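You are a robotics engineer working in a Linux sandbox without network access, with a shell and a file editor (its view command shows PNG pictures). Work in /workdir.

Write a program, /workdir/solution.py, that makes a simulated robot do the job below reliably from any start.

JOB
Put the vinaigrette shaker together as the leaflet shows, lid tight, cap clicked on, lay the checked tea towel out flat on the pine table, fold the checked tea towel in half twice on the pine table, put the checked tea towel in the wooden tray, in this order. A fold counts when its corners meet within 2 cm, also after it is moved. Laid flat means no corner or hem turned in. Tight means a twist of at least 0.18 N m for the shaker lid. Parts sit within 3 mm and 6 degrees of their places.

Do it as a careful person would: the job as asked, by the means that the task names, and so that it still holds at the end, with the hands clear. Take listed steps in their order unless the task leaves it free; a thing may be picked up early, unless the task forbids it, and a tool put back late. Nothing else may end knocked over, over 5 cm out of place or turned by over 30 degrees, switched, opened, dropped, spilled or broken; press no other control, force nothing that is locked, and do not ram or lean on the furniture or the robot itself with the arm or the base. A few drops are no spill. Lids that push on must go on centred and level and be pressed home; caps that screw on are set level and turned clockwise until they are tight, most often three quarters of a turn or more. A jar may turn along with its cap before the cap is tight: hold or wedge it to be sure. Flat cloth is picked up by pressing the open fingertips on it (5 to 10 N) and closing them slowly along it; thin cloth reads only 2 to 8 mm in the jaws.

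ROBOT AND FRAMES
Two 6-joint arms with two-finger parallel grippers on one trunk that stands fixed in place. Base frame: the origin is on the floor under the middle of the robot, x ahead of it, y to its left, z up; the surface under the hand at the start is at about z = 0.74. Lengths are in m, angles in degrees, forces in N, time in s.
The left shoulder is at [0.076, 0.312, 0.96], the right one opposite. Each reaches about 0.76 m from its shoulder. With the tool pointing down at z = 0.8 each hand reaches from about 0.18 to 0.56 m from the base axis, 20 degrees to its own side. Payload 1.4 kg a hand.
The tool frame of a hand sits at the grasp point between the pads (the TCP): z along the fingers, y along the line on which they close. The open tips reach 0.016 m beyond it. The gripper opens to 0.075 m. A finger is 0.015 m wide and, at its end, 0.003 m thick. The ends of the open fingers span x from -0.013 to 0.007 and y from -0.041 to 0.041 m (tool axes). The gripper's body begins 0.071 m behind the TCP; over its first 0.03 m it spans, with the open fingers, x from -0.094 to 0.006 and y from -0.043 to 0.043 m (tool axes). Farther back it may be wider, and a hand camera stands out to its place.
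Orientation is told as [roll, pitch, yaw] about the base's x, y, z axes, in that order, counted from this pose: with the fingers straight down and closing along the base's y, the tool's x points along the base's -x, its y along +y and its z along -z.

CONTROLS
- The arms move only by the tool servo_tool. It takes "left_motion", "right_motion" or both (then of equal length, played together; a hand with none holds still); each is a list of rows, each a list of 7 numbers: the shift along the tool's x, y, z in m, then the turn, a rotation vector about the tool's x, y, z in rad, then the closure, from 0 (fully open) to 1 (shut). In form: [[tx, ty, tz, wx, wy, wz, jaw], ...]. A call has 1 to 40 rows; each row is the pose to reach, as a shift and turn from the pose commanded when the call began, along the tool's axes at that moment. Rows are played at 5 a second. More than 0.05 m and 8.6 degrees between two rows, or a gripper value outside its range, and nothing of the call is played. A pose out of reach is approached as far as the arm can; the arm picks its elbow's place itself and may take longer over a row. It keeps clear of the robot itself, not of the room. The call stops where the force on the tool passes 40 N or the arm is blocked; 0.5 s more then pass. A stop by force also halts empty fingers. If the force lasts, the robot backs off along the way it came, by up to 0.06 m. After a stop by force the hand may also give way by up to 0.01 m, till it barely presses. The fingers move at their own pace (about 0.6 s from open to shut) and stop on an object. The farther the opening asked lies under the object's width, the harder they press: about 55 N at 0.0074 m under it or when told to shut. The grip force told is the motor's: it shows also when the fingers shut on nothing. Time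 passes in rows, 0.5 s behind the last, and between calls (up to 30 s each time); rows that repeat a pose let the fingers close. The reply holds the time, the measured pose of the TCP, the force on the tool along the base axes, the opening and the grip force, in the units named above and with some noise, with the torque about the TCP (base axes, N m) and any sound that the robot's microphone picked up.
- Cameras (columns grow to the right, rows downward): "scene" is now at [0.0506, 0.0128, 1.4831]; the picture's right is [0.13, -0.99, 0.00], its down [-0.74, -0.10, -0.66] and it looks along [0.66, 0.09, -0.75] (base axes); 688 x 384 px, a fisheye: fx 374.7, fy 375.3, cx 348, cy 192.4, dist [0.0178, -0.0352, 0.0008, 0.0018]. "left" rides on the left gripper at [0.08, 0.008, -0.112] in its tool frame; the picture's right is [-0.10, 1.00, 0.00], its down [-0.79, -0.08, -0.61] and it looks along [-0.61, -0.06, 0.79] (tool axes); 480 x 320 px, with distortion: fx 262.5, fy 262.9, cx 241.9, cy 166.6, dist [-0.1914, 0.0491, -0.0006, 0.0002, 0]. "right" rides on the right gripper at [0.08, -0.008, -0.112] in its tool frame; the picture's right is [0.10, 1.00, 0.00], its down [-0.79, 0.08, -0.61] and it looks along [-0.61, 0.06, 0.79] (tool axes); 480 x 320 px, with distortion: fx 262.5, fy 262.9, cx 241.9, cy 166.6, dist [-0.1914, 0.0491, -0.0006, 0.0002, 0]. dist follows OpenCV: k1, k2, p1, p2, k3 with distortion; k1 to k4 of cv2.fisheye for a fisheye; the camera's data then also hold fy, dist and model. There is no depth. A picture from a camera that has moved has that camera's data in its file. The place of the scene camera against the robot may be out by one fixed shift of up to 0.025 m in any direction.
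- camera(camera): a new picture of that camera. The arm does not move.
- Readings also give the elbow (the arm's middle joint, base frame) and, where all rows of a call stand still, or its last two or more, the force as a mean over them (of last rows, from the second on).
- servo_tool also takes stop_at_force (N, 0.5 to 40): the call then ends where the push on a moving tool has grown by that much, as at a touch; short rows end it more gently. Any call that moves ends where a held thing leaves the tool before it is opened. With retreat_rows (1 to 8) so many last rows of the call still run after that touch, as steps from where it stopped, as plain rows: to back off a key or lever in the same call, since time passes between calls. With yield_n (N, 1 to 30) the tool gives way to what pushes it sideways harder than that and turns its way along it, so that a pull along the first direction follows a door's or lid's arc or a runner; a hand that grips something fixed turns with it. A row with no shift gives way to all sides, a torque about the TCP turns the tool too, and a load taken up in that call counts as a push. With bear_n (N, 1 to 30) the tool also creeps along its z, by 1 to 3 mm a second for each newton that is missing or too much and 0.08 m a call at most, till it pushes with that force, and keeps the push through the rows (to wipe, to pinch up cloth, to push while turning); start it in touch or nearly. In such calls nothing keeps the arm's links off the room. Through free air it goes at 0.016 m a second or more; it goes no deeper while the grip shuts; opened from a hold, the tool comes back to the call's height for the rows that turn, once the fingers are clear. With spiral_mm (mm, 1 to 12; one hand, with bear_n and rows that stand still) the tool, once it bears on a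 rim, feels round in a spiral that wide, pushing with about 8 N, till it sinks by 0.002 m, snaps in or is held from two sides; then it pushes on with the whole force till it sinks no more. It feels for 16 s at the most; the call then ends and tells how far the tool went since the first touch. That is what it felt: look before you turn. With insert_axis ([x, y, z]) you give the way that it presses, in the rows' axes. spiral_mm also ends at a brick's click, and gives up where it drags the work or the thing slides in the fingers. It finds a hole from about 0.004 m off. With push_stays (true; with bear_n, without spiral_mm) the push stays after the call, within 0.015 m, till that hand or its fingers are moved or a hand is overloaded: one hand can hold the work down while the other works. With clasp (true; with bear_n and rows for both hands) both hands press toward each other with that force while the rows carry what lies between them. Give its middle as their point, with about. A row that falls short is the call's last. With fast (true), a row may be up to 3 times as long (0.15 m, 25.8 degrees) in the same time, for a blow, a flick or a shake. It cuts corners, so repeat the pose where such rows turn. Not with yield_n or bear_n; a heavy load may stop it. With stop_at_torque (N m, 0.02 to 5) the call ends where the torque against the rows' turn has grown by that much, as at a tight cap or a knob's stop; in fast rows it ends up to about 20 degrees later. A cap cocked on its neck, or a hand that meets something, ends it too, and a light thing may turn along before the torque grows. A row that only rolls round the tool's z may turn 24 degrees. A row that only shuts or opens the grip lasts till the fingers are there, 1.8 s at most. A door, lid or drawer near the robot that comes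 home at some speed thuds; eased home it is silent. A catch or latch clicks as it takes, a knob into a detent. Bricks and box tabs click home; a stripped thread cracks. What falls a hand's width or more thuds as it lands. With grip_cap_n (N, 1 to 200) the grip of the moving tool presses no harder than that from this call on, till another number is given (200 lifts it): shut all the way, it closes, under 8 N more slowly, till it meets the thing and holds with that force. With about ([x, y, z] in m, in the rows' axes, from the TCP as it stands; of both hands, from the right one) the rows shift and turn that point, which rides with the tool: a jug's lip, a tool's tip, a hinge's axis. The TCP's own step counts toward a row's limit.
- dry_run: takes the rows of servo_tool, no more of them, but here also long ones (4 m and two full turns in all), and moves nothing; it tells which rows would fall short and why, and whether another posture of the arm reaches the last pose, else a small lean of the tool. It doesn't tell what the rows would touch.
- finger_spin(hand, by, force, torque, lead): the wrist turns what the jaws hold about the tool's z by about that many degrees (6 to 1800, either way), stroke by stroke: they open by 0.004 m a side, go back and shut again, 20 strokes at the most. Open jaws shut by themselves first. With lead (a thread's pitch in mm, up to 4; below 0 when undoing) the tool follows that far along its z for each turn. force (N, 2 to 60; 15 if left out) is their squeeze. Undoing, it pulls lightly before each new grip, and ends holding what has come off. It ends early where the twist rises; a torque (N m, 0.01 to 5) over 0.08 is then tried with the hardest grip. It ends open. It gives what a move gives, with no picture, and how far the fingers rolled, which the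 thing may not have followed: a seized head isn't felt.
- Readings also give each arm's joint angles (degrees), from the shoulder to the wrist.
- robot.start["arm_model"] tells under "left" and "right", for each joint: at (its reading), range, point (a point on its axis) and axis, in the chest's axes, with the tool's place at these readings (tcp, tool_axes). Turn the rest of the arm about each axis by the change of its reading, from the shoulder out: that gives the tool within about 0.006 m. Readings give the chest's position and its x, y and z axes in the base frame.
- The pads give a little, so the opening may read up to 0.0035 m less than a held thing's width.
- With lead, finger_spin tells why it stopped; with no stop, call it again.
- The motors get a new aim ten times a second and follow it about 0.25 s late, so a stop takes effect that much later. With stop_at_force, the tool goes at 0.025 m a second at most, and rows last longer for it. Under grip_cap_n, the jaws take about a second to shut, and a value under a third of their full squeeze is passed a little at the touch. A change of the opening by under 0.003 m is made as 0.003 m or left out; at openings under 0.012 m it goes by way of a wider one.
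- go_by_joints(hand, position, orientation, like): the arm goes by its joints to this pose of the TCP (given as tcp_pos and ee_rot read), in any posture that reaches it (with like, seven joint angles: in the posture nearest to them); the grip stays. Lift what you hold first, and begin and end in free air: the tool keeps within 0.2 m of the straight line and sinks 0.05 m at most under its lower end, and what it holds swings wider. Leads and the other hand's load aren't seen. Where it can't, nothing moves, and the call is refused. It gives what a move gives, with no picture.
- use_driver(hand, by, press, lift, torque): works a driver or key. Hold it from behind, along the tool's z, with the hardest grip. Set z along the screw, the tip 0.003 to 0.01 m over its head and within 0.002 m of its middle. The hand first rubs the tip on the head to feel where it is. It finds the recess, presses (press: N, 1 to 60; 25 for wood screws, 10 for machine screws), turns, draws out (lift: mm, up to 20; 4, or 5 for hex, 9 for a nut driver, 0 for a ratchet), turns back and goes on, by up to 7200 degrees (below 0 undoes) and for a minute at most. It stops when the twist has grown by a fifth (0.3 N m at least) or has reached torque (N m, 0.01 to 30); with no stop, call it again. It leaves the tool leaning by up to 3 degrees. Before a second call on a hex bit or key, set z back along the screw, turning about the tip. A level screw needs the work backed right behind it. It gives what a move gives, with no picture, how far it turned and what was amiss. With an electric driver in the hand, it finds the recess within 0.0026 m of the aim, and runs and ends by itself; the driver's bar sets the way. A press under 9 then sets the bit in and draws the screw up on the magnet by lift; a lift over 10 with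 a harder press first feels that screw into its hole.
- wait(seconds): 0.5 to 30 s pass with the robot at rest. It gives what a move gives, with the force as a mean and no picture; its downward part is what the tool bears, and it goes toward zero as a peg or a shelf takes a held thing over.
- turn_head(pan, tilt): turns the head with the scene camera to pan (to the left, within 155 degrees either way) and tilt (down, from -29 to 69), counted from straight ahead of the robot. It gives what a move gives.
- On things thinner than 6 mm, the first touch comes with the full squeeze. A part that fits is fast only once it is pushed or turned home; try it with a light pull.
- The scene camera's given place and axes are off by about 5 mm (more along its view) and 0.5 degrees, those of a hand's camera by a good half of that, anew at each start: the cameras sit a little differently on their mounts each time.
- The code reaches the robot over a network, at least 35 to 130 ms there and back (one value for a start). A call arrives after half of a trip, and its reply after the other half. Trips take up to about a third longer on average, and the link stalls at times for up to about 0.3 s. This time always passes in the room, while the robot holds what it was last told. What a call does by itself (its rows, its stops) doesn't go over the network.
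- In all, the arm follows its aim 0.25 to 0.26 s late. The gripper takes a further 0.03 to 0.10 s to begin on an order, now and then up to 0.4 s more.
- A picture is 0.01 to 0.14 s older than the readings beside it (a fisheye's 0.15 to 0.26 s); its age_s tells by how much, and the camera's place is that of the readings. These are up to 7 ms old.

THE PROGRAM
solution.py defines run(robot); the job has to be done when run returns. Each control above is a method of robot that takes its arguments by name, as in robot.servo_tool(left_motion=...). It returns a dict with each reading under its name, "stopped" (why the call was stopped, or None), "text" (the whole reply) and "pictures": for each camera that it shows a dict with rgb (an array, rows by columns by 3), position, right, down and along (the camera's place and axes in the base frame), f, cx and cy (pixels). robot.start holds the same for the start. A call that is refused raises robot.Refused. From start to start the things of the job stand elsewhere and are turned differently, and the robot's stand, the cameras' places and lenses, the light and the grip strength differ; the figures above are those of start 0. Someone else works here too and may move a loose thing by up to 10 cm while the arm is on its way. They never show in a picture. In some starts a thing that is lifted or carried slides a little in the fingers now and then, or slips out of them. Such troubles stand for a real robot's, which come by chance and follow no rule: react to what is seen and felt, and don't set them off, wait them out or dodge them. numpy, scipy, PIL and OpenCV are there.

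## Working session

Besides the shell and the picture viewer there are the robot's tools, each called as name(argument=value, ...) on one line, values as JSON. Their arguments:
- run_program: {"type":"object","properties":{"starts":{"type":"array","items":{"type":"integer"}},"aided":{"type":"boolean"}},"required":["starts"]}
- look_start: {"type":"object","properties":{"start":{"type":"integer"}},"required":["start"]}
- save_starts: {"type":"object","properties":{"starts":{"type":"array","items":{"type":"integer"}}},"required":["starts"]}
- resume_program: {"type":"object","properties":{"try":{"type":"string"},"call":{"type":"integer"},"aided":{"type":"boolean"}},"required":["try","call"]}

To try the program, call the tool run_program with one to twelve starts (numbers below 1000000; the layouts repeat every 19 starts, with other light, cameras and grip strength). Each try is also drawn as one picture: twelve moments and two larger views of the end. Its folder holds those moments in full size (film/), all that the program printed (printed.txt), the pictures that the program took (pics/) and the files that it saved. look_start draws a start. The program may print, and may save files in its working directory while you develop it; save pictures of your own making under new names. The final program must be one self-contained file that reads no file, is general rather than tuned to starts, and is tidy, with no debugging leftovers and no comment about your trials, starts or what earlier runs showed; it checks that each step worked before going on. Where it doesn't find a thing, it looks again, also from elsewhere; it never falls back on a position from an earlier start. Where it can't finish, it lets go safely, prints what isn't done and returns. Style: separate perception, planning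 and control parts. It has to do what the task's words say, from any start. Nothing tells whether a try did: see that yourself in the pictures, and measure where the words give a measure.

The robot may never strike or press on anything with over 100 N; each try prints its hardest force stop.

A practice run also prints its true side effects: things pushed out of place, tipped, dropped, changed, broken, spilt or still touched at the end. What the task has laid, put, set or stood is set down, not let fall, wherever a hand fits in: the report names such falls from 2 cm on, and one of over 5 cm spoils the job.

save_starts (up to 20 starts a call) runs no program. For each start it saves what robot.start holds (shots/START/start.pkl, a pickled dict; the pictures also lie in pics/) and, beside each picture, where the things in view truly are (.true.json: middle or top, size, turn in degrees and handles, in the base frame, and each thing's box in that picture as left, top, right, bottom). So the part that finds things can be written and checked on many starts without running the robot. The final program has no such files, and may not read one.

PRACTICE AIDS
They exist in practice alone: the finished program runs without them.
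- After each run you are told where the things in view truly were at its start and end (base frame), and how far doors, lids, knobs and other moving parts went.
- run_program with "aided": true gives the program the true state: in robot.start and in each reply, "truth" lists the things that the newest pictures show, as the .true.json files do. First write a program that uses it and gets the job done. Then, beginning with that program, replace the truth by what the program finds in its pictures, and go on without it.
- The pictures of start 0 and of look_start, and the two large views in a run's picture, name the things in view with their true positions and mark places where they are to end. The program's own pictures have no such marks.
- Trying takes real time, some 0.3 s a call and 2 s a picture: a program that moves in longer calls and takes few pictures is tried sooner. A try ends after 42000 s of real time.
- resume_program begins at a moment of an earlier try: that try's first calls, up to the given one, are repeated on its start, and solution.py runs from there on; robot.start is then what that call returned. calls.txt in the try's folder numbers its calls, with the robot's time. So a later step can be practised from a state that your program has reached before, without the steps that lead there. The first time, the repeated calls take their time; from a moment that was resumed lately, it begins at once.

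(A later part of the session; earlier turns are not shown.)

View /workdir/view/a.png

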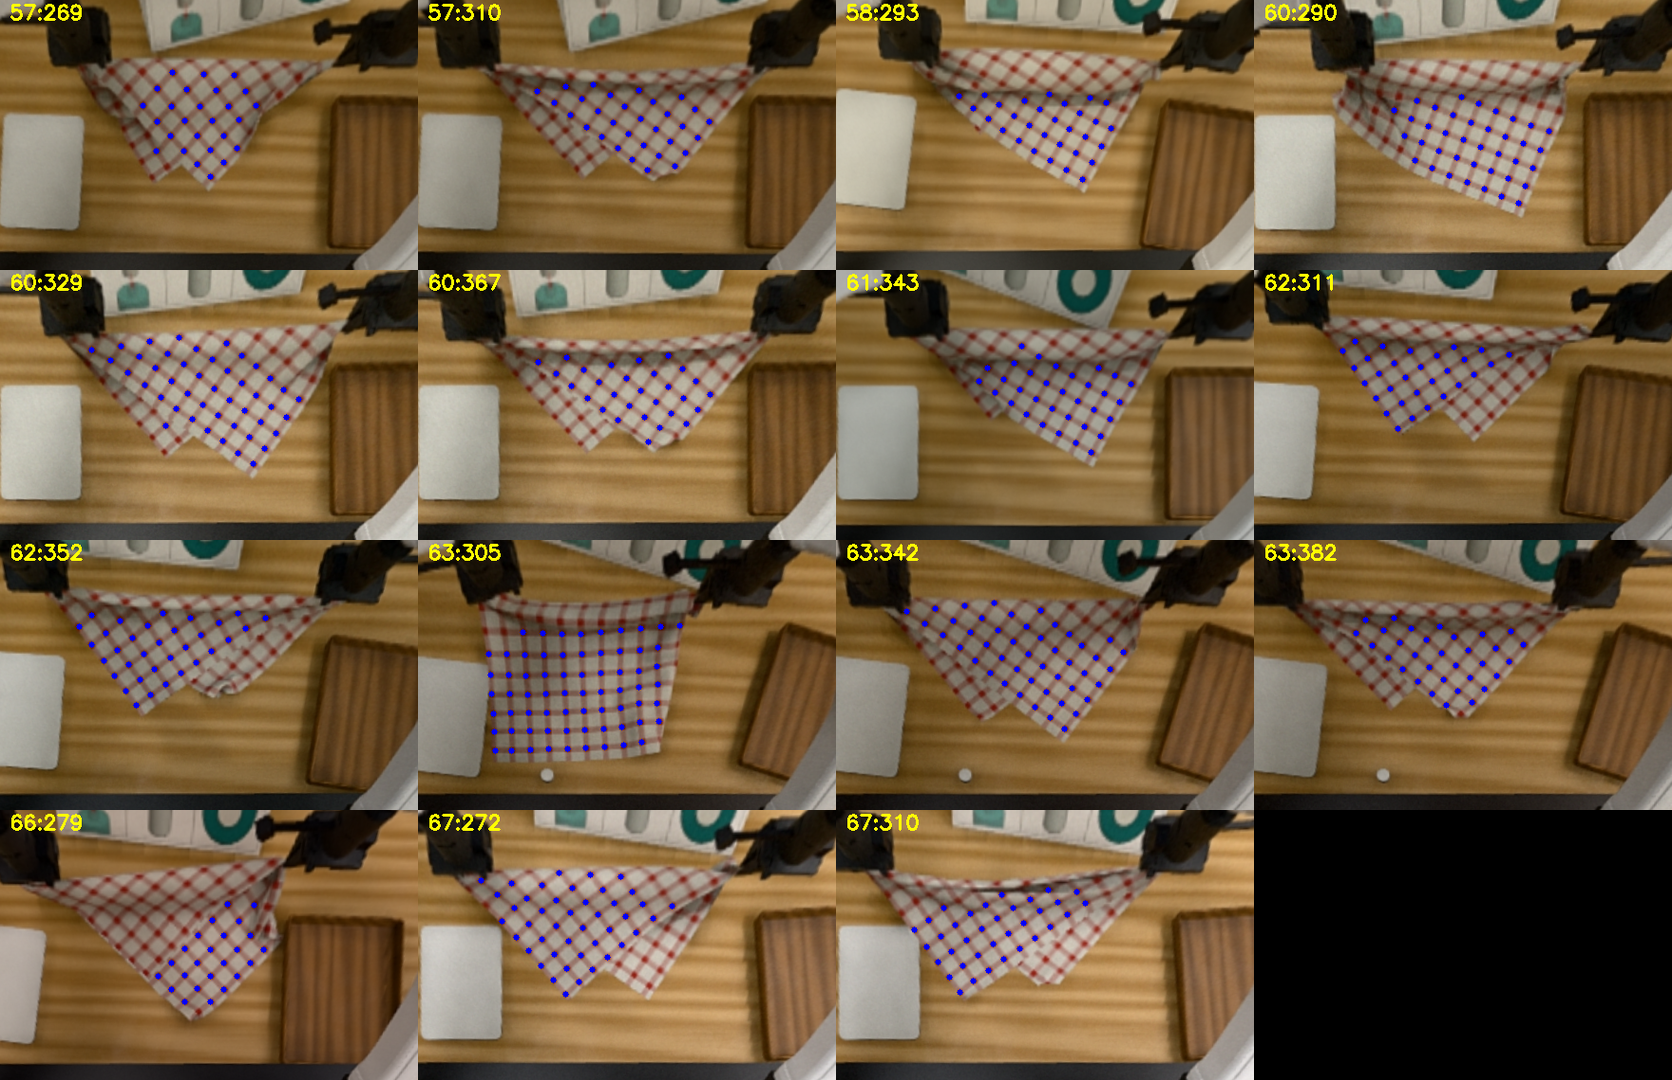

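```bash
cd /workdir/dev; cat src/52_shaker.py; grep -n "def drag1" -A22 xm.py
```

```text
def holds(arm, kind):
    return 1.6 * kind.radius - 0.003 < arm.opening < 2 * kind.radius + 0.004


class PartHandler:
    """Finds, carries and sets down the shaker's parts with the left hand."""

    def __init__(self, rig, layout, views):
        self.rig, self.arm, self.layout = rig, rig.left, layout
        self.parts = find_parts((BOTTLE, STRAINER, LID, CAP), views, layout)
        self.held = None

    def room(self, *without):
        return Room(self.layout, [part for kind, part in self.parts.items() if kind not in without])

    def shot(self):
        return Cues(self.rig.look(self.arm), self.layout)

    def shots_of(self, part):
        shots = []
        for pose in close_viewpoints(self.arm, part, self.room()):
            self.rig.travel(self.arm, pose, hold=3, gap=WIDEST)
            shots.append(self.shot())
        return shots

    def search(self, kind):
        """Looks for a part all over the table, then from other places."""
        views = []
        for wide in (False, True):
            for pose in search_viewpoints(self.arm, self.layout.board, wide):
                self.rig.travel(self.arm, pose, hold=3)
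                views.append(self.rig.look(self.arm))
            park(self.rig, self.arm)
            views.append(self.rig.look())
            others = [part for part in self.parts.values() if part.pose.p[2] < TABLE + 0.05]
            found = find_parts([kind], views, self.layout, others)
            if found:
                return found[kind]
        raise Trouble(f"the {kind.name} is not to be found")

    def locate(self, kind):
        """Measures a loose part from close by, and searches for it if it is not where it was."""
        for _ in range(3):
            part = self.parts.pop(kind, None) or self.search(kind)
            part, support = fit_either_way(part, self.shots_of(part), self.layout.board)
            trace("located", kind.name, support, part.middle, part.tilt, verdict(part))  #DBG
            if support > kind.doubt:
                self.parts[kind] = part
                return part
        raise Trouble(f"the {kind.name} cannot be made out")

    def grasp(self, kind, pose):
        """Takes hold of a part with the tool at this pose, after a last look at it."""
        rig, arm, part = self.rig, self.arm, self.parts[kind]
        if pose is None:
            raise Trouble(f"there is no way to take the {kind.name}")
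        rig.travel(arm, pose.raised(0.04), hold=3, gap=gap_for(kind))
        spread = vec(4, 4, 4 if part.tilt > 60 else 2 if kind is SHAKER else 0.5, 1, 1)
        seen, support = fit_part(part, [self.shot()], spread, (8, 5, 3, 2))
        shift = at_height(seen.middle - part.middle, 0)
        trace("last look", support, (seen.middle - part.middle) * 1000)  #DBG
        if support < 0.7 * kind.doubt or norm(shift) > 0.01:
            raise Trouble(f"the {kind.name} is no longer where it was")
        pose = pose.shifted(shift)
        rig.straight({arm: pose.raised(0.006)}, pace=0.012)
        rig.settle({arm: pose.raised(0.006)}, within=0.0025)
        rig.straight({arm: pose}, least=3)
        grip = arm.pose.inverse().then(part.pose.shifted(shift))
        rig.grip([arm], 0, hold=7, grip_cap_n=GRASPS[kind].force)
        trace("gripped", arm.opening, (arm.pose.p - pose.p) * 1000)  #DBG
        if not holds(arm, kind):
            self.let_go(kind)
            raise Trouble(f"the {kind.name} is not in the fingers as it should be")
        self.held = Part(kind, centred(grip, kind))
        del self.parts[kind]

    def pick(self, kind, pose):
        self.grasp(kind, pose)
        self.rig.straight({self.arm: self.arm.target.raised(0.04)}, pace=0.012)

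    def in_hand(self, hand=None):
        return Part(self.held.kind, (hand or self.arm.pose).then(self.held.pose))

    def measure_held(self, shot):
        """Brings the place of the held part in the fingers up to date."""
        part = self.in_hand(shot.view.hand)
        seen, support = fit_held(part, shot)
        trace("held", support, shot.view.hand.to_local(seen.middle) * 1000, angle_between(seen.axis, part.axis), verdict(seen))  #DBG
        if support > 0.7 * part.kind.doubt:
            self.held = Part(part.kind, shot.view.hand.inverse().then(seen.pose))

    def carry(self, goal, target=None, roll=None):
        """Brings the held part over its goal, which lies on the part `target` if one is given.

        Looks at both there and returns the tool's pose that sets it down.
        """
        kind, room = self.held.kind, self.room(target.kind) if target else self.room()
        for rise in (0.06 if target else 0.03, None):
            pose = plan_placing(self.arm, self.held.pose, goal, room, roll)
            if pose is None:
                raise Trouble(f"there is no way to set the {kind.name} down")
            if rise is None:
                return pose
            roll = self.arm.joints_for(pose)[5]
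            self.rig.travel(self.arm, overhead(self.arm, pose, pose.p[2] + rise), hold=3)
            shot = self.shot()
            self.measure_held(shot)
            if target:
                shot.hide(self.in_hand(shot.view.hand))
                seen, support = fit_part(target, [shot], vec(3, 3, 0.3, 0.1, 0.1), (8, 5, 3, 2))
                shift = at_height(seen.middle - target.middle, 0)
                trace("target", support, shift * 1000, verdict(seen))  #DBG
                if support < 0.6 * target.kind.doubt or norm(shift) > 0.01:
                    raise Trouble(f"the {target.kind.name} is no longer where it was")
                goal = Part(kind, goal.pose.shifted(shift))

    def lower(self, pose, force, above=0.012):
        """Goes down through a pose till the tool bears on something. Returns its height over the pose."""
        rig, arm = self.rig, self.arm
        rig.straight({arm: pose.raised(above)}, pace=0.012)
        rig.settle({arm: pose.raised(above)})
        for height in np.arange(above - 0.004, -0.02, -0.004):
            rig.straight({arm: pose.raised(height)}, pace=0.004, free=False)
            if arm.force[2] > force:
                break
        trace("lowered", (arm.pose.p - pose.p) * 1000, arm.force)  #DBG
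        return arm.pose.p[2] - pose.p[2]

    def push(self, force):
        """Presses straight down from where the tool bears."""
        arm = self.arm
        here = arm.target.raised(arm.pose.p[2] - arm.target.p[2]) if not arm.load.any() else arm.target
        self.rig.follow({arm: [here]}, push={arm: -UP * force}, least=4)
        trace("pushed", (arm.pose.p - here.p) * 1000, arm.force)  #DBG

    def slip_on(self, pose, above):
        """Lowers the held part over a neck; where it catches on the rim, tries a little aside."""
        for ahead, aside in ((0, 0), (1, 0), (-1, 0), (0, 1), (0, -1)):
            shift = at_height(pose.R @ vec(ahead, aside, 0), 0) * 0.0025
            if self.lower(pose.shifted(shift), 5, above) < 0.006:
                return
        raise Trouble(f"the {self.held.kind.name} catches on the rim")

    def let_go(self, kind):
        rig, arm = self.rig, self.arm
        if self.held:
            self.parts[kind], self.held = self.in_hand(), None
        rig.relax(arm)
        rig.grip([arm], gap_for(kind), rows=3)
        rig.straight({arm: leant_into_reach(arm, arm.target.backed(0.03).raised(0.015), 1) or arm.target}, pace=0.012)

    def put(self, goal):
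        """Sets the held part down on the table or the board."""
        self.lower(self.carry(goal), 4)
        self.let_go(goal.kind)
        self.parts[goal.kind] = goal


class ShakerJob(PartHandler):
    """Assembles the shaker; the right hand holds the bottle for the last twist."""

    TIGHT = 0.28

    def steps(self):
        return [("stand the bottle up", self.stand_bottle), ("put the strainer in", self.insert_strainer),
                ("put the lid on", self.start_lid), ("tighten the lid", self.tighten_lid),
                ("click the cap on", self.fit_cap)]

    def free_hands(self):
        """Sets down whatever is held, so that a step can be begun again."""
        rig, arm = self.rig, self.arm
        if rig.right.gap < WIDEST:
            self.release_bottle()
        if self.held and holds(arm, self.held.kind):
            rig.travel(arm, overhead(arm, arm.target))
            self.put(standing(self.held.kind, plan_site(arm, self.room(), self.in_hand())))
        self.held = None
        rig.grip([arm], WIDEST)
        rig.travel(arm, parking(arm))

    def stand_bottle(self):
        bottle = self.locate(BOTTLE)
        room = self.room(BOTTLE)
        site = plan_site(self.arm, room, bottle)
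        if bottle.tilt > 60 and plan_raising(self.arm, bottle, site, room) is None:
            grasp, pose = plan_relaying(self.arm, bottle, site, room) or (None, None)
            self.pick(BOTTLE, grasp)
            self.rig.travel(self.arm, pose.raised(0.03))
            self.lower(pose, 4)
            self.let_go(BOTTLE)
            bottle = self.locate(BOTTLE)
        if bottle.tilt > 5 or norm(bottle.pose.p - site) > 0.02:
            self.pick(BOTTLE, plan_raising(self.arm, bottle, site, room) if bottle.tilt > 60
                      else plan_grasp(self.arm, bottle, room))
            self.put(standing(BOTTLE, site))

    def base(self, kind):
        """The bottle with what is on it so far, freshly measured."""
        base = self.locate(kind)
        if base.tilt > 5:
            raise Trouble(f"the {kind.name} does not stand")
        return base

    def join(self, base, part, whole):
        """Takes note that a part has become one with its base."""
        del self.parts[base.kind], self.parts[part.kind]
        self.parts[whole] = standing(whole, at_height(part.pose.p, base.pose.p[2]))

    def bring(self, seat, target, roll=None):
        """Fetches a part and returns the tool's pose that seats it, with the part held over that."""
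        part = self.locate(seat.kind)
        self.pick(seat.kind, plan_grasp(self.arm, part, self.room(seat.kind)))
        return self.carry(seat, target, roll)

    def inspect(self, seat):
        """The part that was fitted to this seat, with how far it lies off: sideways and upward."""
        self.parts.pop(seat.kind, None)
        part, support = fit_part(seat, self.shots_of(seat), vec(6, 6, 5, 10, 10))
        offset = part.middle - seat.middle
        trace("inspected", seat.kind.name, support, offset * 1000, part.tilt, verdict(part))  #DBG
        if support < 0.85 * seat.kind.doubt:
            raise Trouble(f"the {seat.kind.name} is not on the shaker")
        self.parts[seat.kind] = part
        return part, norm(offset[:2]), offset[2]

    def press(self, part, force, gap):
        """Presses a fitted part with the fingertips, one of them on its higher side."""
        arm = self.arm
        out = arm.outward(part.top)
        yaw = out + wrap(bearing(part.axis) + 90 - out, 180) * (part.tilt > 3)
        pose = reaching(arm, part.top, yaw).backed(0.016)
        self.rig.travel(arm, pose.raised(0.025), gap=gap, grip_cap_n=10)
        self.lower(pose, 4)
        self.push(force)
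        self.rig.relax(arm)
        self.rig.straight({arm: pose.raised(0.03)}, pace=0.012)

    def press_home(self, seat, forces, gap):
        for force in (*forces, None):
            part, aside, above = self.inspect(seat)
            if aside < 0.004 and above < 0.0018 and part.tilt < 5:
                return part
            if force is None or aside > 0.01:
                raise Trouble(f"the {seat.kind.name} does not go home")
            self.press(part, force, gap)

    def insert_strainer(self):
        bottle = self.base(BOTTLE)
        seat = standing(STRAINER, bottle.at(STRAINER_SEAT))
        self.lower(self.bring(seat, bottle), 5, above=0.017)
        self.let_go(STRAINER)
        self.join(bottle, self.press_home(seat, (14, 20, 25), 0.026), OPEN_SHAKER)

    def run_down(self):
        """One stroke of the held lid, pressed so that the bottle does not turn along."""
        rig, arm = self.rig, self.arm
        self.push(18)
        z0 = arm.pose.p[2]  #DBG
        rig.follow({arm: screwing(arm, self.in_hand(arm.target).middle, 2 * STROKE) or [arm.target]}, push={arm: -UP * 18})
        trace("stroke", (arm.pose.p[2] - z0) * 1000, arm.q[5], arm.force, arm.torque)  #DBG
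        self.let_go(self.held.kind)

    def start_lid(self):
        bottle = self.base(OPEN_SHAKER)
        seat = standing(LID, bottle.at(LID_SEAT + 1.5 * THREAD_PITCH))
        self.slip_on(self.bring(seat, bottle, -STROKE), 0.024)
        self.run_down()
        lid, _, above = self.inspect(seat)
        if above > 0.003 or lid.tilt > 6:
            raise Trouble("the lid sits cocked")
        self.join(bottle, lid, SHAKER)

    def take_by_lid(self):
        point = self.base(SHAKER).at(GRASPS[SHAKER].height + 0.002)
        self.grasp(SHAKER, screwing_grasp(self.arm, point))

    def tighten_lid(self):
        """Runs the lid down, then lifts the shaker to where the right hand can hold the bottle."""
        rig, left, right = self.rig, self.rig.left, self.rig.right
        self.take_by_lid()
        self.run_down()
        self.take_by_lid()
        rig.straight({left: left.target.raised(0.04)}, pace=0.012)
        rig.travel(left, screwing_grasp(left, MEETING))
        hold = bottle_hold(right, self.in_hand())
        rig.follow({right: [hold.backed(0.07).raised(0.06), hold.backed(0.07)]}, gap=WIDEST)
        rig.straight({right: hold}, pace=0.015)
        rig.grip([right], 0, hold=7, grip_cap_n=40)
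        trace("holding", right.opening, right.force, left.force, left.torque, right.torque)  #DBG
        if not holds(right, BOTTLE):
            raise Trouble("the right hand has not got hold of the bottle")
        tight = any(self.twist(regrip) for regrip in (False, True, True))
        self.release_bottle()
        self.put(standing(SHAKER, plan_stand(left, self.room())))
        if not tight:
            raise Trouble("the lid does not come tight")

    def twist(self, regrip):
        """Turns the lid in small steps against the right hand. Tells whether both felt it come tight."""
        rig, left, right = self.rig, self.rig.left, self.rig.right
        if regrip:
            rig.grip([left], WIDEST, rows=2)
            rig.follow({left: screwing(left, self.in_hand(left.target).middle, -STROKE - left.q[5])})
            rig.grip([left], 0, hold=7)
        idle = np.array([left.torque[2], -right.torque[2]])
        while poses := screwing(left, self.in_hand(left.target).middle, 5):
            rig.follow({left: poses}, free=False)
            twist = np.array([left.torque[2], -right.torque[2]]) - idle
            trace("twist", left.q[5], twist, level=1 if twist.max() > 0.15 else 2)  #DBG
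            if twist.min() > self.TIGHT:
                rig.follow({left: screwing(left, self.in_hand(left.target).middle, -4)}, free=False)
                return True
        return False

    def release_bottle(self):
        rig, right = self.rig, self.rig.right
        rig.grip([right], WIDEST, rows=3)
        rig.straight({right: right.target.backed(0.07)}, pace=0.015)
        rig.follow({right: [right.target.raised(0.06), parking(right)]})

    def fit_cap(self):
        shaker = self.base(SHAKER)
        seat = standing(CAP, shaker.at(CAP_SEAT))
        self.slip_on(self.bring(seat, shaker), 0.02)
        self.rig.sounds.clear()
        for force in (12, 18, 24, 30):
            clicked = self.clicked()
            self.push(force)
            if clicked:
                break
        self.let_go(CAP)
        cap, aside, above = self.inspect(seat)
        if aside < 0.004 and not self.clicked():
            self.press(cap, 33, 0.0)
            cap, aside, above = self.inspect(seat)
        if aside > 0.004 or above > 0.003 and not self.clicked():
            raise Trouble("the cap does not go home")
        self.join(shaker, cap, SHAKER)

    def clicked(self):
        return any("snap" in sound or "click" in sound for sound in self.rig.sounds)
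63:def drag1(job,lift=0.05):
64-    rig=job.rig; L,R=rig.arms; S=Sheet(job.survey(),0); trace('sheet',mm(S.size),S.yaw,mm(S.at(0,0)),*gaps(),level=0); T=job.layout.tray
65-    edge=edge_seen(job,R,S.at(-S.size[0]/2,-0.01),S.yaw,-66); plough(job,R,edge,24,-66,thick=0.008,depth=0.032,gap=0.05); job.grips[R]=-66-S.yaw-10; p=R.target.to_base(TIPS); z=TABLE+0.012
66-    rim=T.at(-0.02,0.1175); w=T.yaw+90
67-    move(job,{R:[(vec(p[0]-0.04,p[1]-0.03,z),S.yaw+35),(vec(p[0]-0.055,p[1]-0.1,z),S.yaw+70),(T.at(-0.04,0.1175+0.09,z),w+10),(T.at(-0.02,0.1175+0.04,TABLE+lift*0.7),w+10)]},{R:0},pace=0.012); rig.look(); trace('turned',*gaps(),level=0)
68-    move(job,{R:[(T.at(-0.005,0.1175,TABLE+lift),w),(T.at(0,0.05,TABLE+lift),w)]},{R:0},pace=0.012); rig.look()
69-    move(job,{R:[(T.at(0,0,TABLE+lift*0.8),w)]},{R:0},pace=0.012); rig.look()
70-    move(job,{R:[(T.at(0,-0.075,TABLE+0.02),w)]},{R:0},pace=0.012); rig.look(); trace('in',*gaps(),level=0)
71-    shut(job,[R],5,0.03); job.release(R,gap=0.03); away(job,'stowed')
72-D=0.022
73-def corner_seen(job,a,guess,pose,within=0.05):
74-    rig=job.rig; rig.travel(a,leant_into_reach(a,pose.raised(0.07),2),hold=3,gap=WIDEST,grip_cap_n=200)
75-    c=Cloth(rig.look(a),job.layout,patch(guess.tip)).corner_near(guess,within); trace('corner',a.name,c and (mm(c.tip-guess.tip),round(c.angle),near_truth(c.tip)),level=0)
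76-    return c or guess
77-def take(job,a,guess,inward,yaw,pitch=None,layers=1,spy=None,gap=0.04):
78-    side=heading(bearing(guess.inward)+wrap(bearing(guess.inward)-inward))
79-    if pitch is None:
80-        P=job.plan(a,guess.tip+side*D,[(0,yaw)],gap); pitch=round(math.degrees(math.atan2(P.R[:,2]@heading(yaw),-P.R[2,2]))); trace('pitch',pitch,level=0)
81-    c=corner_seen(job,a,guess,tips_at(guess.tip+side*D,tool_axes(yaw,pitch)))
82-    plough(job,a,c.tip+side*D,inward,yaw,pitch,depth=D,gap=gap,thick=0.001*layers,spy=spy); return c
83-def let_go(job,outs,name,wipe=0.0):
84-    rig=job.rig; job.grips.clear(); slide_jaws(job,{a:outs[a]*(0.02+wipe) for a in outs},0.04); rig.look(rig.right); rig.look(rig.left); trace('opened',*gaps(),level=0)
85-    rig.straight({a:overhead(a,a.target,a.target.p[2]+0.05) for a in outs},pace=0.012,hold=0); away(job,name)
```

```bash
cd /workdir/dev; cat src/24_parts.py
```

```text
@dataclass(frozen=True)
class Kind:
    """A round part. Rings are (radius, height over its foot). A contour is a cue and the solids,
    each spanned by rings, inside whose joint outline that cue is high. `aloft` are other contours
    for when it is off the table; `doubt` is the share of them that a picture has to bear out."""
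    name: str
    rings: tuple
    contours: tuple
    doubt: float = 0.6
    holes: bool = False
    aloft: tuple = ()

    @property
    def radius(self):
        return max(radius for radius, _ in self.rings)

    @property
    def height(self):
        return self.rings[-1][1]


def on_bottle(name, kind, seat):
    """The bottle with a part on it, made out by that part."""
    def raised(rings):
        return tuple((radius, height + seat) for radius, height in rings)

    contours = tuple((cue, raised(rings)) for cue, rings in kind.contours)
    return Kind(name, BOTTLE.rings[:2] + raised(kind.rings), contours, 0.5, kind.holes)


BOTTLE = Kind("bottle", ((0.028, 0.0), (0.028, 0.092), (0.0245, 0.1), (0.0245, 0.12)),
              (("glass", ((0.027, 0.0), (0.027, 0.094)), ((0.024, 0.1), (0.024, 0.119))), ("line", ((0.025, 0.119),))), 0.3)
LID = Kind("lid", ((0.0295, 0.0), (0.0295, 0.023), (0.0095, 0.029), (0.0095, 0.038)),
           (("teal", ((0.0277, 0.001), (0.0285, 0.0235), (0.009, 0.038))), ("hole", ((0.0053, 0.0365),))))
STRAINER = Kind("strainer", ((0.019, 0.0), (0.0245, 0.008), (0.0245, 0.014)), (("light", ((0.0243, 0.014),)),), holes=True)
CAP = Kind("cap", ((0.0135, 0.0), (0.0135, 0.017)), (("light", ((0.013, 0.017),)),),
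           aloft=(("plain", ((0.0136, 0.0), (0.0136, 0.017))),))
STRAINER_SEAT, LID_SEAT, CAP_SEAT = 0.112, 0.103, 0.1295
OPEN_SHAKER = on_bottle("bottle with the strainer", STRAINER, STRAINER_SEAT)
SHAKER = on_bottle("shaker", LID, LID_SEAT)
HOLE_CIRCLE, HOLE_RADIUS = 0.0105, 0.0025


def ring_points(rings, count=48):
    """Points on rings; a ring that is off the axis has its middle's x and y as further entries."""
    turns = np.linspace(0, 2 * np.pi, count, endpoint=False)
    return np.vstack([np.c_[r * np.cos(turns), r * np.sin(turns), np.full(count, h)] + (vec(middle, 0) if middle else 0)
                      for r, h, *middle in rings])


@dataclass
class Part:
    """A part with the pose of its foot; the pose's z is the part's axis."""
    kind: Kind
    pose: Pose

    @property
    def axis(self):
        return self.pose.R[:, 2]

    @property
    def tilt(self):
        return angle_between(self.axis, UP)

    @property
    def middle(self):
        return self.at(self.kind.height / 2)

    @property
    def top(self):
        return self.at(self.kind.height)

    def at(self, height):
        return self.pose.p + self.axis * height

    def surface(self):
        radii, heights = np.transpose(self.kind.rings)
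        levels = np.linspace(0, self.kind.height, int(self.kind.height / 0.008) + 2)
        return self.pose.to_base(ring_points(zip(np.interp(levels, heights, radii), levels), 24))

    def footprint(self, grid):
        mask = np.zeros(grid.shape, np.uint8)
        hull = cv2.convexHull(grid.cells(self.surface())[:, ::-1].round().astype(np.int32))
        return cv2.fillConvexPoly(mask, hull, 1) > 0


def part_at(kind, middle, axis=UP):
    return Part(kind, Pose(vec(middle) - axis * kind.height / 2, rotation_between(UP, axis)))


class Cues:
    """Images of a view in which the parts stand out, each with a mask of where it tells nothing."""

    def __init__(self, view, layout):
        colours = Colours(view)
        self.view, self.white = view, np.clip(colours.cloth * 1.25, 0, 1)
        red, green = colours.image[..., 0], colours.image[..., 1]
        teal = np.clip((green - red) / (green + red + 25) * 2, 0, 1)
        robot = grown(grown(colours.dark & (teal < 0.2), -5), 8)
        ground = view.on_level(np.indices(red.shape[::-1])[:, ::4, ::4].T, TABLE + 0.004)
        on_board = cv2.resize(layout.board.distance(ground), red.shape[::-1]) < 0
        cluttered = cv2.resize(layout.at(ground, ~layout.bare | grown(layout.heap, 4)), red.shape[::-1]) > 0.1
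        tint = -colours.red - np.median(-colours.red[on_board]) if on_board.any() else 0
        glass = np.where(on_board, tint / 0.08, colours.cloth / 0.45) * (teal < 0.3)
        light = green / colours.pine
        line = cv2.morphologyEx(np.log(colours.image[..., 2] + 10), cv2.MORPH_TOPHAT, disc(3))
        self.images = {"teal": teal, "light": light * 3, "hole": -np.log(light + 0.05),
                       "glass": np.clip(glass, -0.3, 1.3), "line": line * 3, "plain": self.white * (1 - teal)}
        self.blind = dict.fromkeys(self.images, robot)
        self.blind["plain"] = grown(grown(colours.dark & (self.white < 0.5) & (teal < 0.2), -3), 7)
        self.blind["glass"] = robot | cluttered | grown(on_board, 5) & ~grown(on_board, -5)

    def hide(self, part):
        """Takes what a part covers out of account."""
        hull = cv2.convexHull(self.view.project(part.surface()).round().astype(np.int32))
        covered = grown(cv2.fillConvexPoly(np.zeros(self.white.shape, np.uint8), hull, 1), 4)
        self.blind = {cue: mask | covered for cue, mask in self.blind.items()}

    def level(self, image, z):
        return self.view.from_above(image.astype(np.float32), SHELF, z)

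    def weight(self, cue, z, reach=0):
        """How much the cue counts in each cell of a level: more where the camera is near."""
        seen = grown(self.level(~self.blind[cue], z) > 0.95, -reach)
        return seen * np.minimum(0.3 / norm(SHELF.points(z) - self.view.pose.p), 1)


def outline_of(view, pose, rings, spacing=4.0):
    """Points, in the part's frame, on the outline of rings in a view, with their pixel normals."""
    points = ring_points(rings)
    pixels = view.project(pose.to_base(points))
    hull = cv2.convexHull(pixels.astype(np.float32), returnPoints=False)[:, 0]
    hull = np.append(hull, hull[0])
    marks = np.r_[0, np.cumsum(norm(np.diff(pixels[hull], axis=0)))]
    places = np.linspace(0, marks[-1], int(np.clip(marks[-1] / spacing, 8, 80)), endpoint=False)
    points = np.array([np.interp(places, marks, column) for column in points[hull].T]).T
    pixels = view.project(pose.to_base(points))
    along = unit(np.roll(pixels, -1, 0) - np.roll(pixels, 1, 0))
    return points, pixels, np.c_[along[:, 1], -along[:, 0]]


def joint_outline(view, pose, solids):
    """Like outline_of, less the points that another of the solids covers."""
    outlines, kept = [outline_of(view, pose, rings) for rings in solids], []
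    for outline in outlines:
        free = np.ones(len(outline[0]), bool)
        for _, pixels, normals in (other for other in outlines if other is not outline):
            free &= ((outline[1][:, None] - pixels) * normals).sum(-1).max(1) > 0
        kept.append([column[free] for column in outline])
    return [np.vstack(columns) for columns in zip(*kept)]


def contours_in(shot, kind, pose):
    """A part's contours. The strainer's include its holes, turned as the picture shows them."""
    if not kind.holes:
        return kind.aloft if kind.aloft and pose.p[2] > TABLE + 0.03 else kind.contours
    circle = ring_points([(HOLE_CIRCLE, kind.height)], 72)
    darkness = sample(shot.images["hole"], shot.view.project(pose.to_base(circle)))
    phase = np.angle(darkness @ np.exp(6j * np.arctan2(circle[:, 1], circle[:, 0])), deg=True) / 6
    middles = [np.zeros(2)] + [HOLE_CIRCLE * heading(phase + angle)[:2] for angle in range(0, 360, 60)]
    return kind.contours + tuple(("hole", ((HOLE_RADIUS, kind.height, *middle),)) for middle in middles)


def fit_part(part, shots, spread, reaches=(9, 6, 4, 3, 2), rests_on=None, bloom=1e-3):
    """Moves a part until its contours lie on the edges in the Cues `shots`.

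    spread: how far it may shift (mm) along and turn (degrees) about its own axes. Each of
    several pictures may also slide by a pixel or two, for what the calibration has left, and
    the part may look larger or smaller by about `bloom` pixels.
    Returns the part and the share of its visible contours that the pictures bear out.
    """
    kind, middle = part.kind, UP * part.kind.height / 2
    spread = vec(spread, bloom, [1.5 if len(shots) > 1 else 1e-3] * 2 * len(shots))

    def posed(x):
        turn = rotation(vec(x[3:5], 0))
        return part.pose.then(Pose(x[:3] / 1000 + middle - turn @ middle, turn))

    def priors(x):
        if rests_on is None:
            return x / spread
        return vec(x / spread, (posed(x).to_base(ring_points(kind.rings))[:, 2].min() - rests_on) / 0.0004)

    def misses(x):
        pose, slides = posed(x), x[6:].reshape(-1, 2)
        return x[5] + np.concatenate([((shots[k].view.project(pose.to_base(points)) + slides[k] - found) * normals).sum(1)
                                      for k, points, found, normals in edges])

    x = np.zeros(len(spread))
    for reach in reaches:
        edges, visible = [], 0
        for k, shot, (cue, *solids) in [(k, shot, contour) for k, shot in enumerate(shots)
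                                        for contour in contours_in(shot, kind, posed(x))]:
            points, pixels, normals = joint_outline(shot.view, posed(x), solids)
            if cue == "hole" and (reach > 6 or np.ptp(pixels, axis=0).max() < 4.5):
                continue
            pixels = pixels + x[6:].reshape(-1, 2)[k]
            offsets, falls = steepest_fall(shot.images[cue], pixels, normals, min(reach, 3) if cue == "hole" else reach)
            found = pixels + normals * offsets[:, None]
            seen = shot.view.shows(found) & (sample(shot.blind[cue].astype(np.float32), found) < 0.1)
            good = seen & (falls > 0.12)
            if good.any():
                edges.append((k, points[good], found[good], normals[good]))
            visible += seen.sum()
        if sum(len(edge[1]) for edge in edges) < 8:
            return part, 0.0
        x = robust_fit(misses, priors, x, spread, max(reach / 4, 0.5), weight=0.6)
    return Part(kind, posed(x)), np.exp(-(misses(x) / 1.5) ** 2).sum() / max(visible, 20)


def support_under(part, board):
    """The height of what the part's lowest point rests on."""
    if part.tilt > 60:
        on_board = max(board.distance(part.at(h)) for h in (0.02, 0.08)) < 0
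    else:
        on_board = part.tilt < 7 and board.distance(part.middle) < 0.6 * part.kind.rings[0][0]
    return TABLE + BOARD_HEIGHT * on_board


def fit_resting(part, shots, board, reaches=(9, 6, 4, 3)):
    """Fits a part that stands, leans or lies on the table or the board."""
    free = 25.0 if abs(board.distance(part.middle)) < part.kind.radius + 0.01 or part.tilt > 7 else 3.0
    part, _ = fit_part(part, shots, vec(15, 15, 15 if part.tilt > 60 else 4, free, free), reaches)
    if part.tilt < 7:
        part, free = part_at(part.kind, part.middle), 0.01
    return fit_part(part, shots, vec(5, 5, 5, free, free), (3, 2), support_under(part, board))


def fit_either_way(part, shots, board):
    """Like fit_resting; a lying part is also tried end for end."""
    guesses = [part] + [part_at(part.kind, part.middle, -part.axis)] * (part.tilt > 60)
    return max((fit_resting(guess, shots, board) for guess in guesses), key=lambda fit: fit[1])


def centred(grip, kind):
    """A part's pose in the tool frame once the flat pads have closed on it."""
    axis = unit(grip.R[:, 2] * (1, 0, 1))
    middle = grip.to_base(UP * kind.height / 2) * (1, 0, 1)
    across = vec(0, 1, 0)
    return Pose(middle - axis * kind.height / 2, np.c_[np.cross(across, axis), across, axis])


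def fit_held(part, shot):
    """Fits a part in the fingers, where it can slide along the pads and pivot between them."""
    spread, bloom = (vec(1.3, 0.7, 2.5, 1, 2), 1.5) if part.kind is CAP else (vec(4, 0.7, 4, 1.5, 6), 0.2)
    guesses = [Part(part.kind, part.pose.shifted(shot.view.hand.R[:, 2] * slid)) for slid in (0, 0.006)]
    fits = [fit_part(guess, [shot], spread, (8, 5, 3, 2), bloom=bloom) for guess in guesses]
    return fits[int(fits[1][1] > fits[0][1] + 0.1)]


SHELF = Grid((0.17, 0.68), (-0.30, 0.58), 0.002)


def blurred(image, radius):
    return cv2.filter2D(image.astype(np.float32), -1, disc(radius) / np.float32(disc(radius).sum()))


def around(image, radius):
    """What lies at this radius from each cell, in twelve directions."""
    shifts = (np.c_[np.eye(2), radius * heading(angle)[:2]] for angle in range(0, 360, 30))
    return np.array([cv2.warpAffine(image, shift, image.shape[::-1]) for shift in shifts])


def agreed(shots, cue, z, score, reach=0):
    """The mean of the views' scores on a level, low where few of them see it."""
    weights = [shot.weight(cue, z, reach) for shot in shots]
    return sum(score(shot, z) * weight for shot, weight in zip(shots, weights)) / (sum(weights) + 0.25)


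def teal_disc(shots, z):
    return blurred(agreed(shots, "teal", z, lambda shot, z: shot.level(shot.images["teal"], z)), 14)


def lid_scores(shots):
    yield teal_disc(shots, TABLE + 0.02), TABLE + 0.024, UP


def shaker_scores(shots):
    yield teal_disc(shots, TABLE + LID_SEAT + 0.02), TABLE + 0.003 + SHAKER.height / 2, UP


def pierced_disc(shots, level):
    """The strainer's top is a white disc whose middle the holes make darker."""
    def score(shot, z):
        light, white = shot.level(shot.images["light"], z) + 0.1, shot.level(shot.white, z)
        rim = np.sort(around(light, 9), axis=0)[:6].mean(0)
        holes = np.clip(1 - blurred(light, 6) / (rim + 0.01), 0, 0.15) / 0.15
        return cv2.dilate(holes * blurred(white, 11) ** 4, disc(2))

    return blurred(agreed(shots, "light", level, score, 8), 1)


def strainer_scores(shots):
    yield pierced_disc(shots, TABLE + 0.019), TABLE + 0.013, UP


def open_shaker_scores(shots):
    yield pierced_disc(shots, TABLE + 0.003 + OPEN_SHAKER.height), TABLE + 0.003 + OPEN_SHAKER.height / 2, UP


def cap_scores(shots):
    """Its top is a white disc that is lighter than what lies round it, on every side."""
    def score(shot, z):
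        light, white = np.log(shot.level(shot.images["light"], z) + 0.1), shot.level(shot.white, z)
        steps = np.sort(np.clip(around(light, 4.5) - around(light, 9), -0.2, 0.15), axis=0)
        return cv2.dilate(np.maximum(steps[:6].mean(0), 0) / 0.15 * blurred(white, 4) ** 2, disc(1))

    for z in (TABLE + 0.017, TABLE + 0.023):
        yield blurred(agreed(shots, "light", z, score, 6), 1), z - 0.0085, UP


def bottle_scores(shots):
    """Its glass tints what lies behind it: at three heights if it stands, in a strip if it lies."""
    def glass(shot, z):
        return shot.level(np.clip(shot.images["glass"], 0, 1), z)

    low, middle, high = (agreed(shots, "glass", TABLE + height, glass) for height in (0.03, 0.06, 0.09))
    filled = np.minimum.reduce([blurred(layer, 12) for layer in (low, middle, high)])
    yield filled - 0.5 * blurred(middle, 30), TABLE + 0.063, UP
    offsets = (np.indices((81, 81)).transpose(1, 2, 0) - 40) * SHELF.cell
    for yaw in range(0, 180, 10):
        distance = Slab(np.zeros(2), yaw, (0.115, 0.052)).distance(offsets)
        inside, outside = distance < 0, (distance > 0.004) & (distance < 0.016)
        kernel = (inside / inside.sum() - 0.7 * outside / outside.sum()).astype(np.float32)
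        yield cv2.filter2D(low.astype(np.float32), -1, kernel), TABLE + 0.028, heading(yaw)


SCORES = {SHAKER: shaker_scores, LID: lid_scores, OPEN_SHAKER: open_shaker_scores, STRAINER: strainer_scores,
          BOTTLE: bottle_scores, CAP: cap_scores}


def find_part(kind, shots, board, taken):
    """Searches the views for a part, outside the cells `taken`. Returns it, or None."""
    layers = list(SCORES[kind](shots))
    scores = np.where(taken, -1, [layer[0] for layer in layers])
    best = (0.0, None)
    for _ in range(3):
        layer, *cell = np.unravel_index(scores.argmax(), scores.shape)
        score, (_, z, axis) = scores.max(), layers[layer]
        if score < max(0.15, best[0]):
            break
        part, support = fit_either_way(part_at(kind, vec(SHELF.place(cell), z), axis), shots, board)
        trace("find", kind.name, score, support, part.middle, part.tilt)  #DBG
        if support > 0.55 * kind.doubt and min(score, 1) * support > best[0]:
            best = (min(score, 1) * support, part)
        scores[:, norm(SHELF.points(0)[..., :2] - SHELF.place(cell)) < kind.radius] = -1
    return best[1]


def find_parts(kinds, views, layout, known=()):
    """The parts of these kinds that the views show, as {kind: part}."""
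    shots = [Cues(view, layout) for view in views]
    taken = layout.at(SHELF.points(0), grown(~layout.bare, 5) | layout.heap) > 0
    for part in known:
        taken |= grown(part.footprint(SHELF), 4)
    found = {}
    for kind in SCORES:
        part = kind in kinds and find_part(kind, shots, layout.board, taken)
        if part:
            found[kind] = part
            taken |= grown(part.footprint(SHELF), 4)
    return found
```

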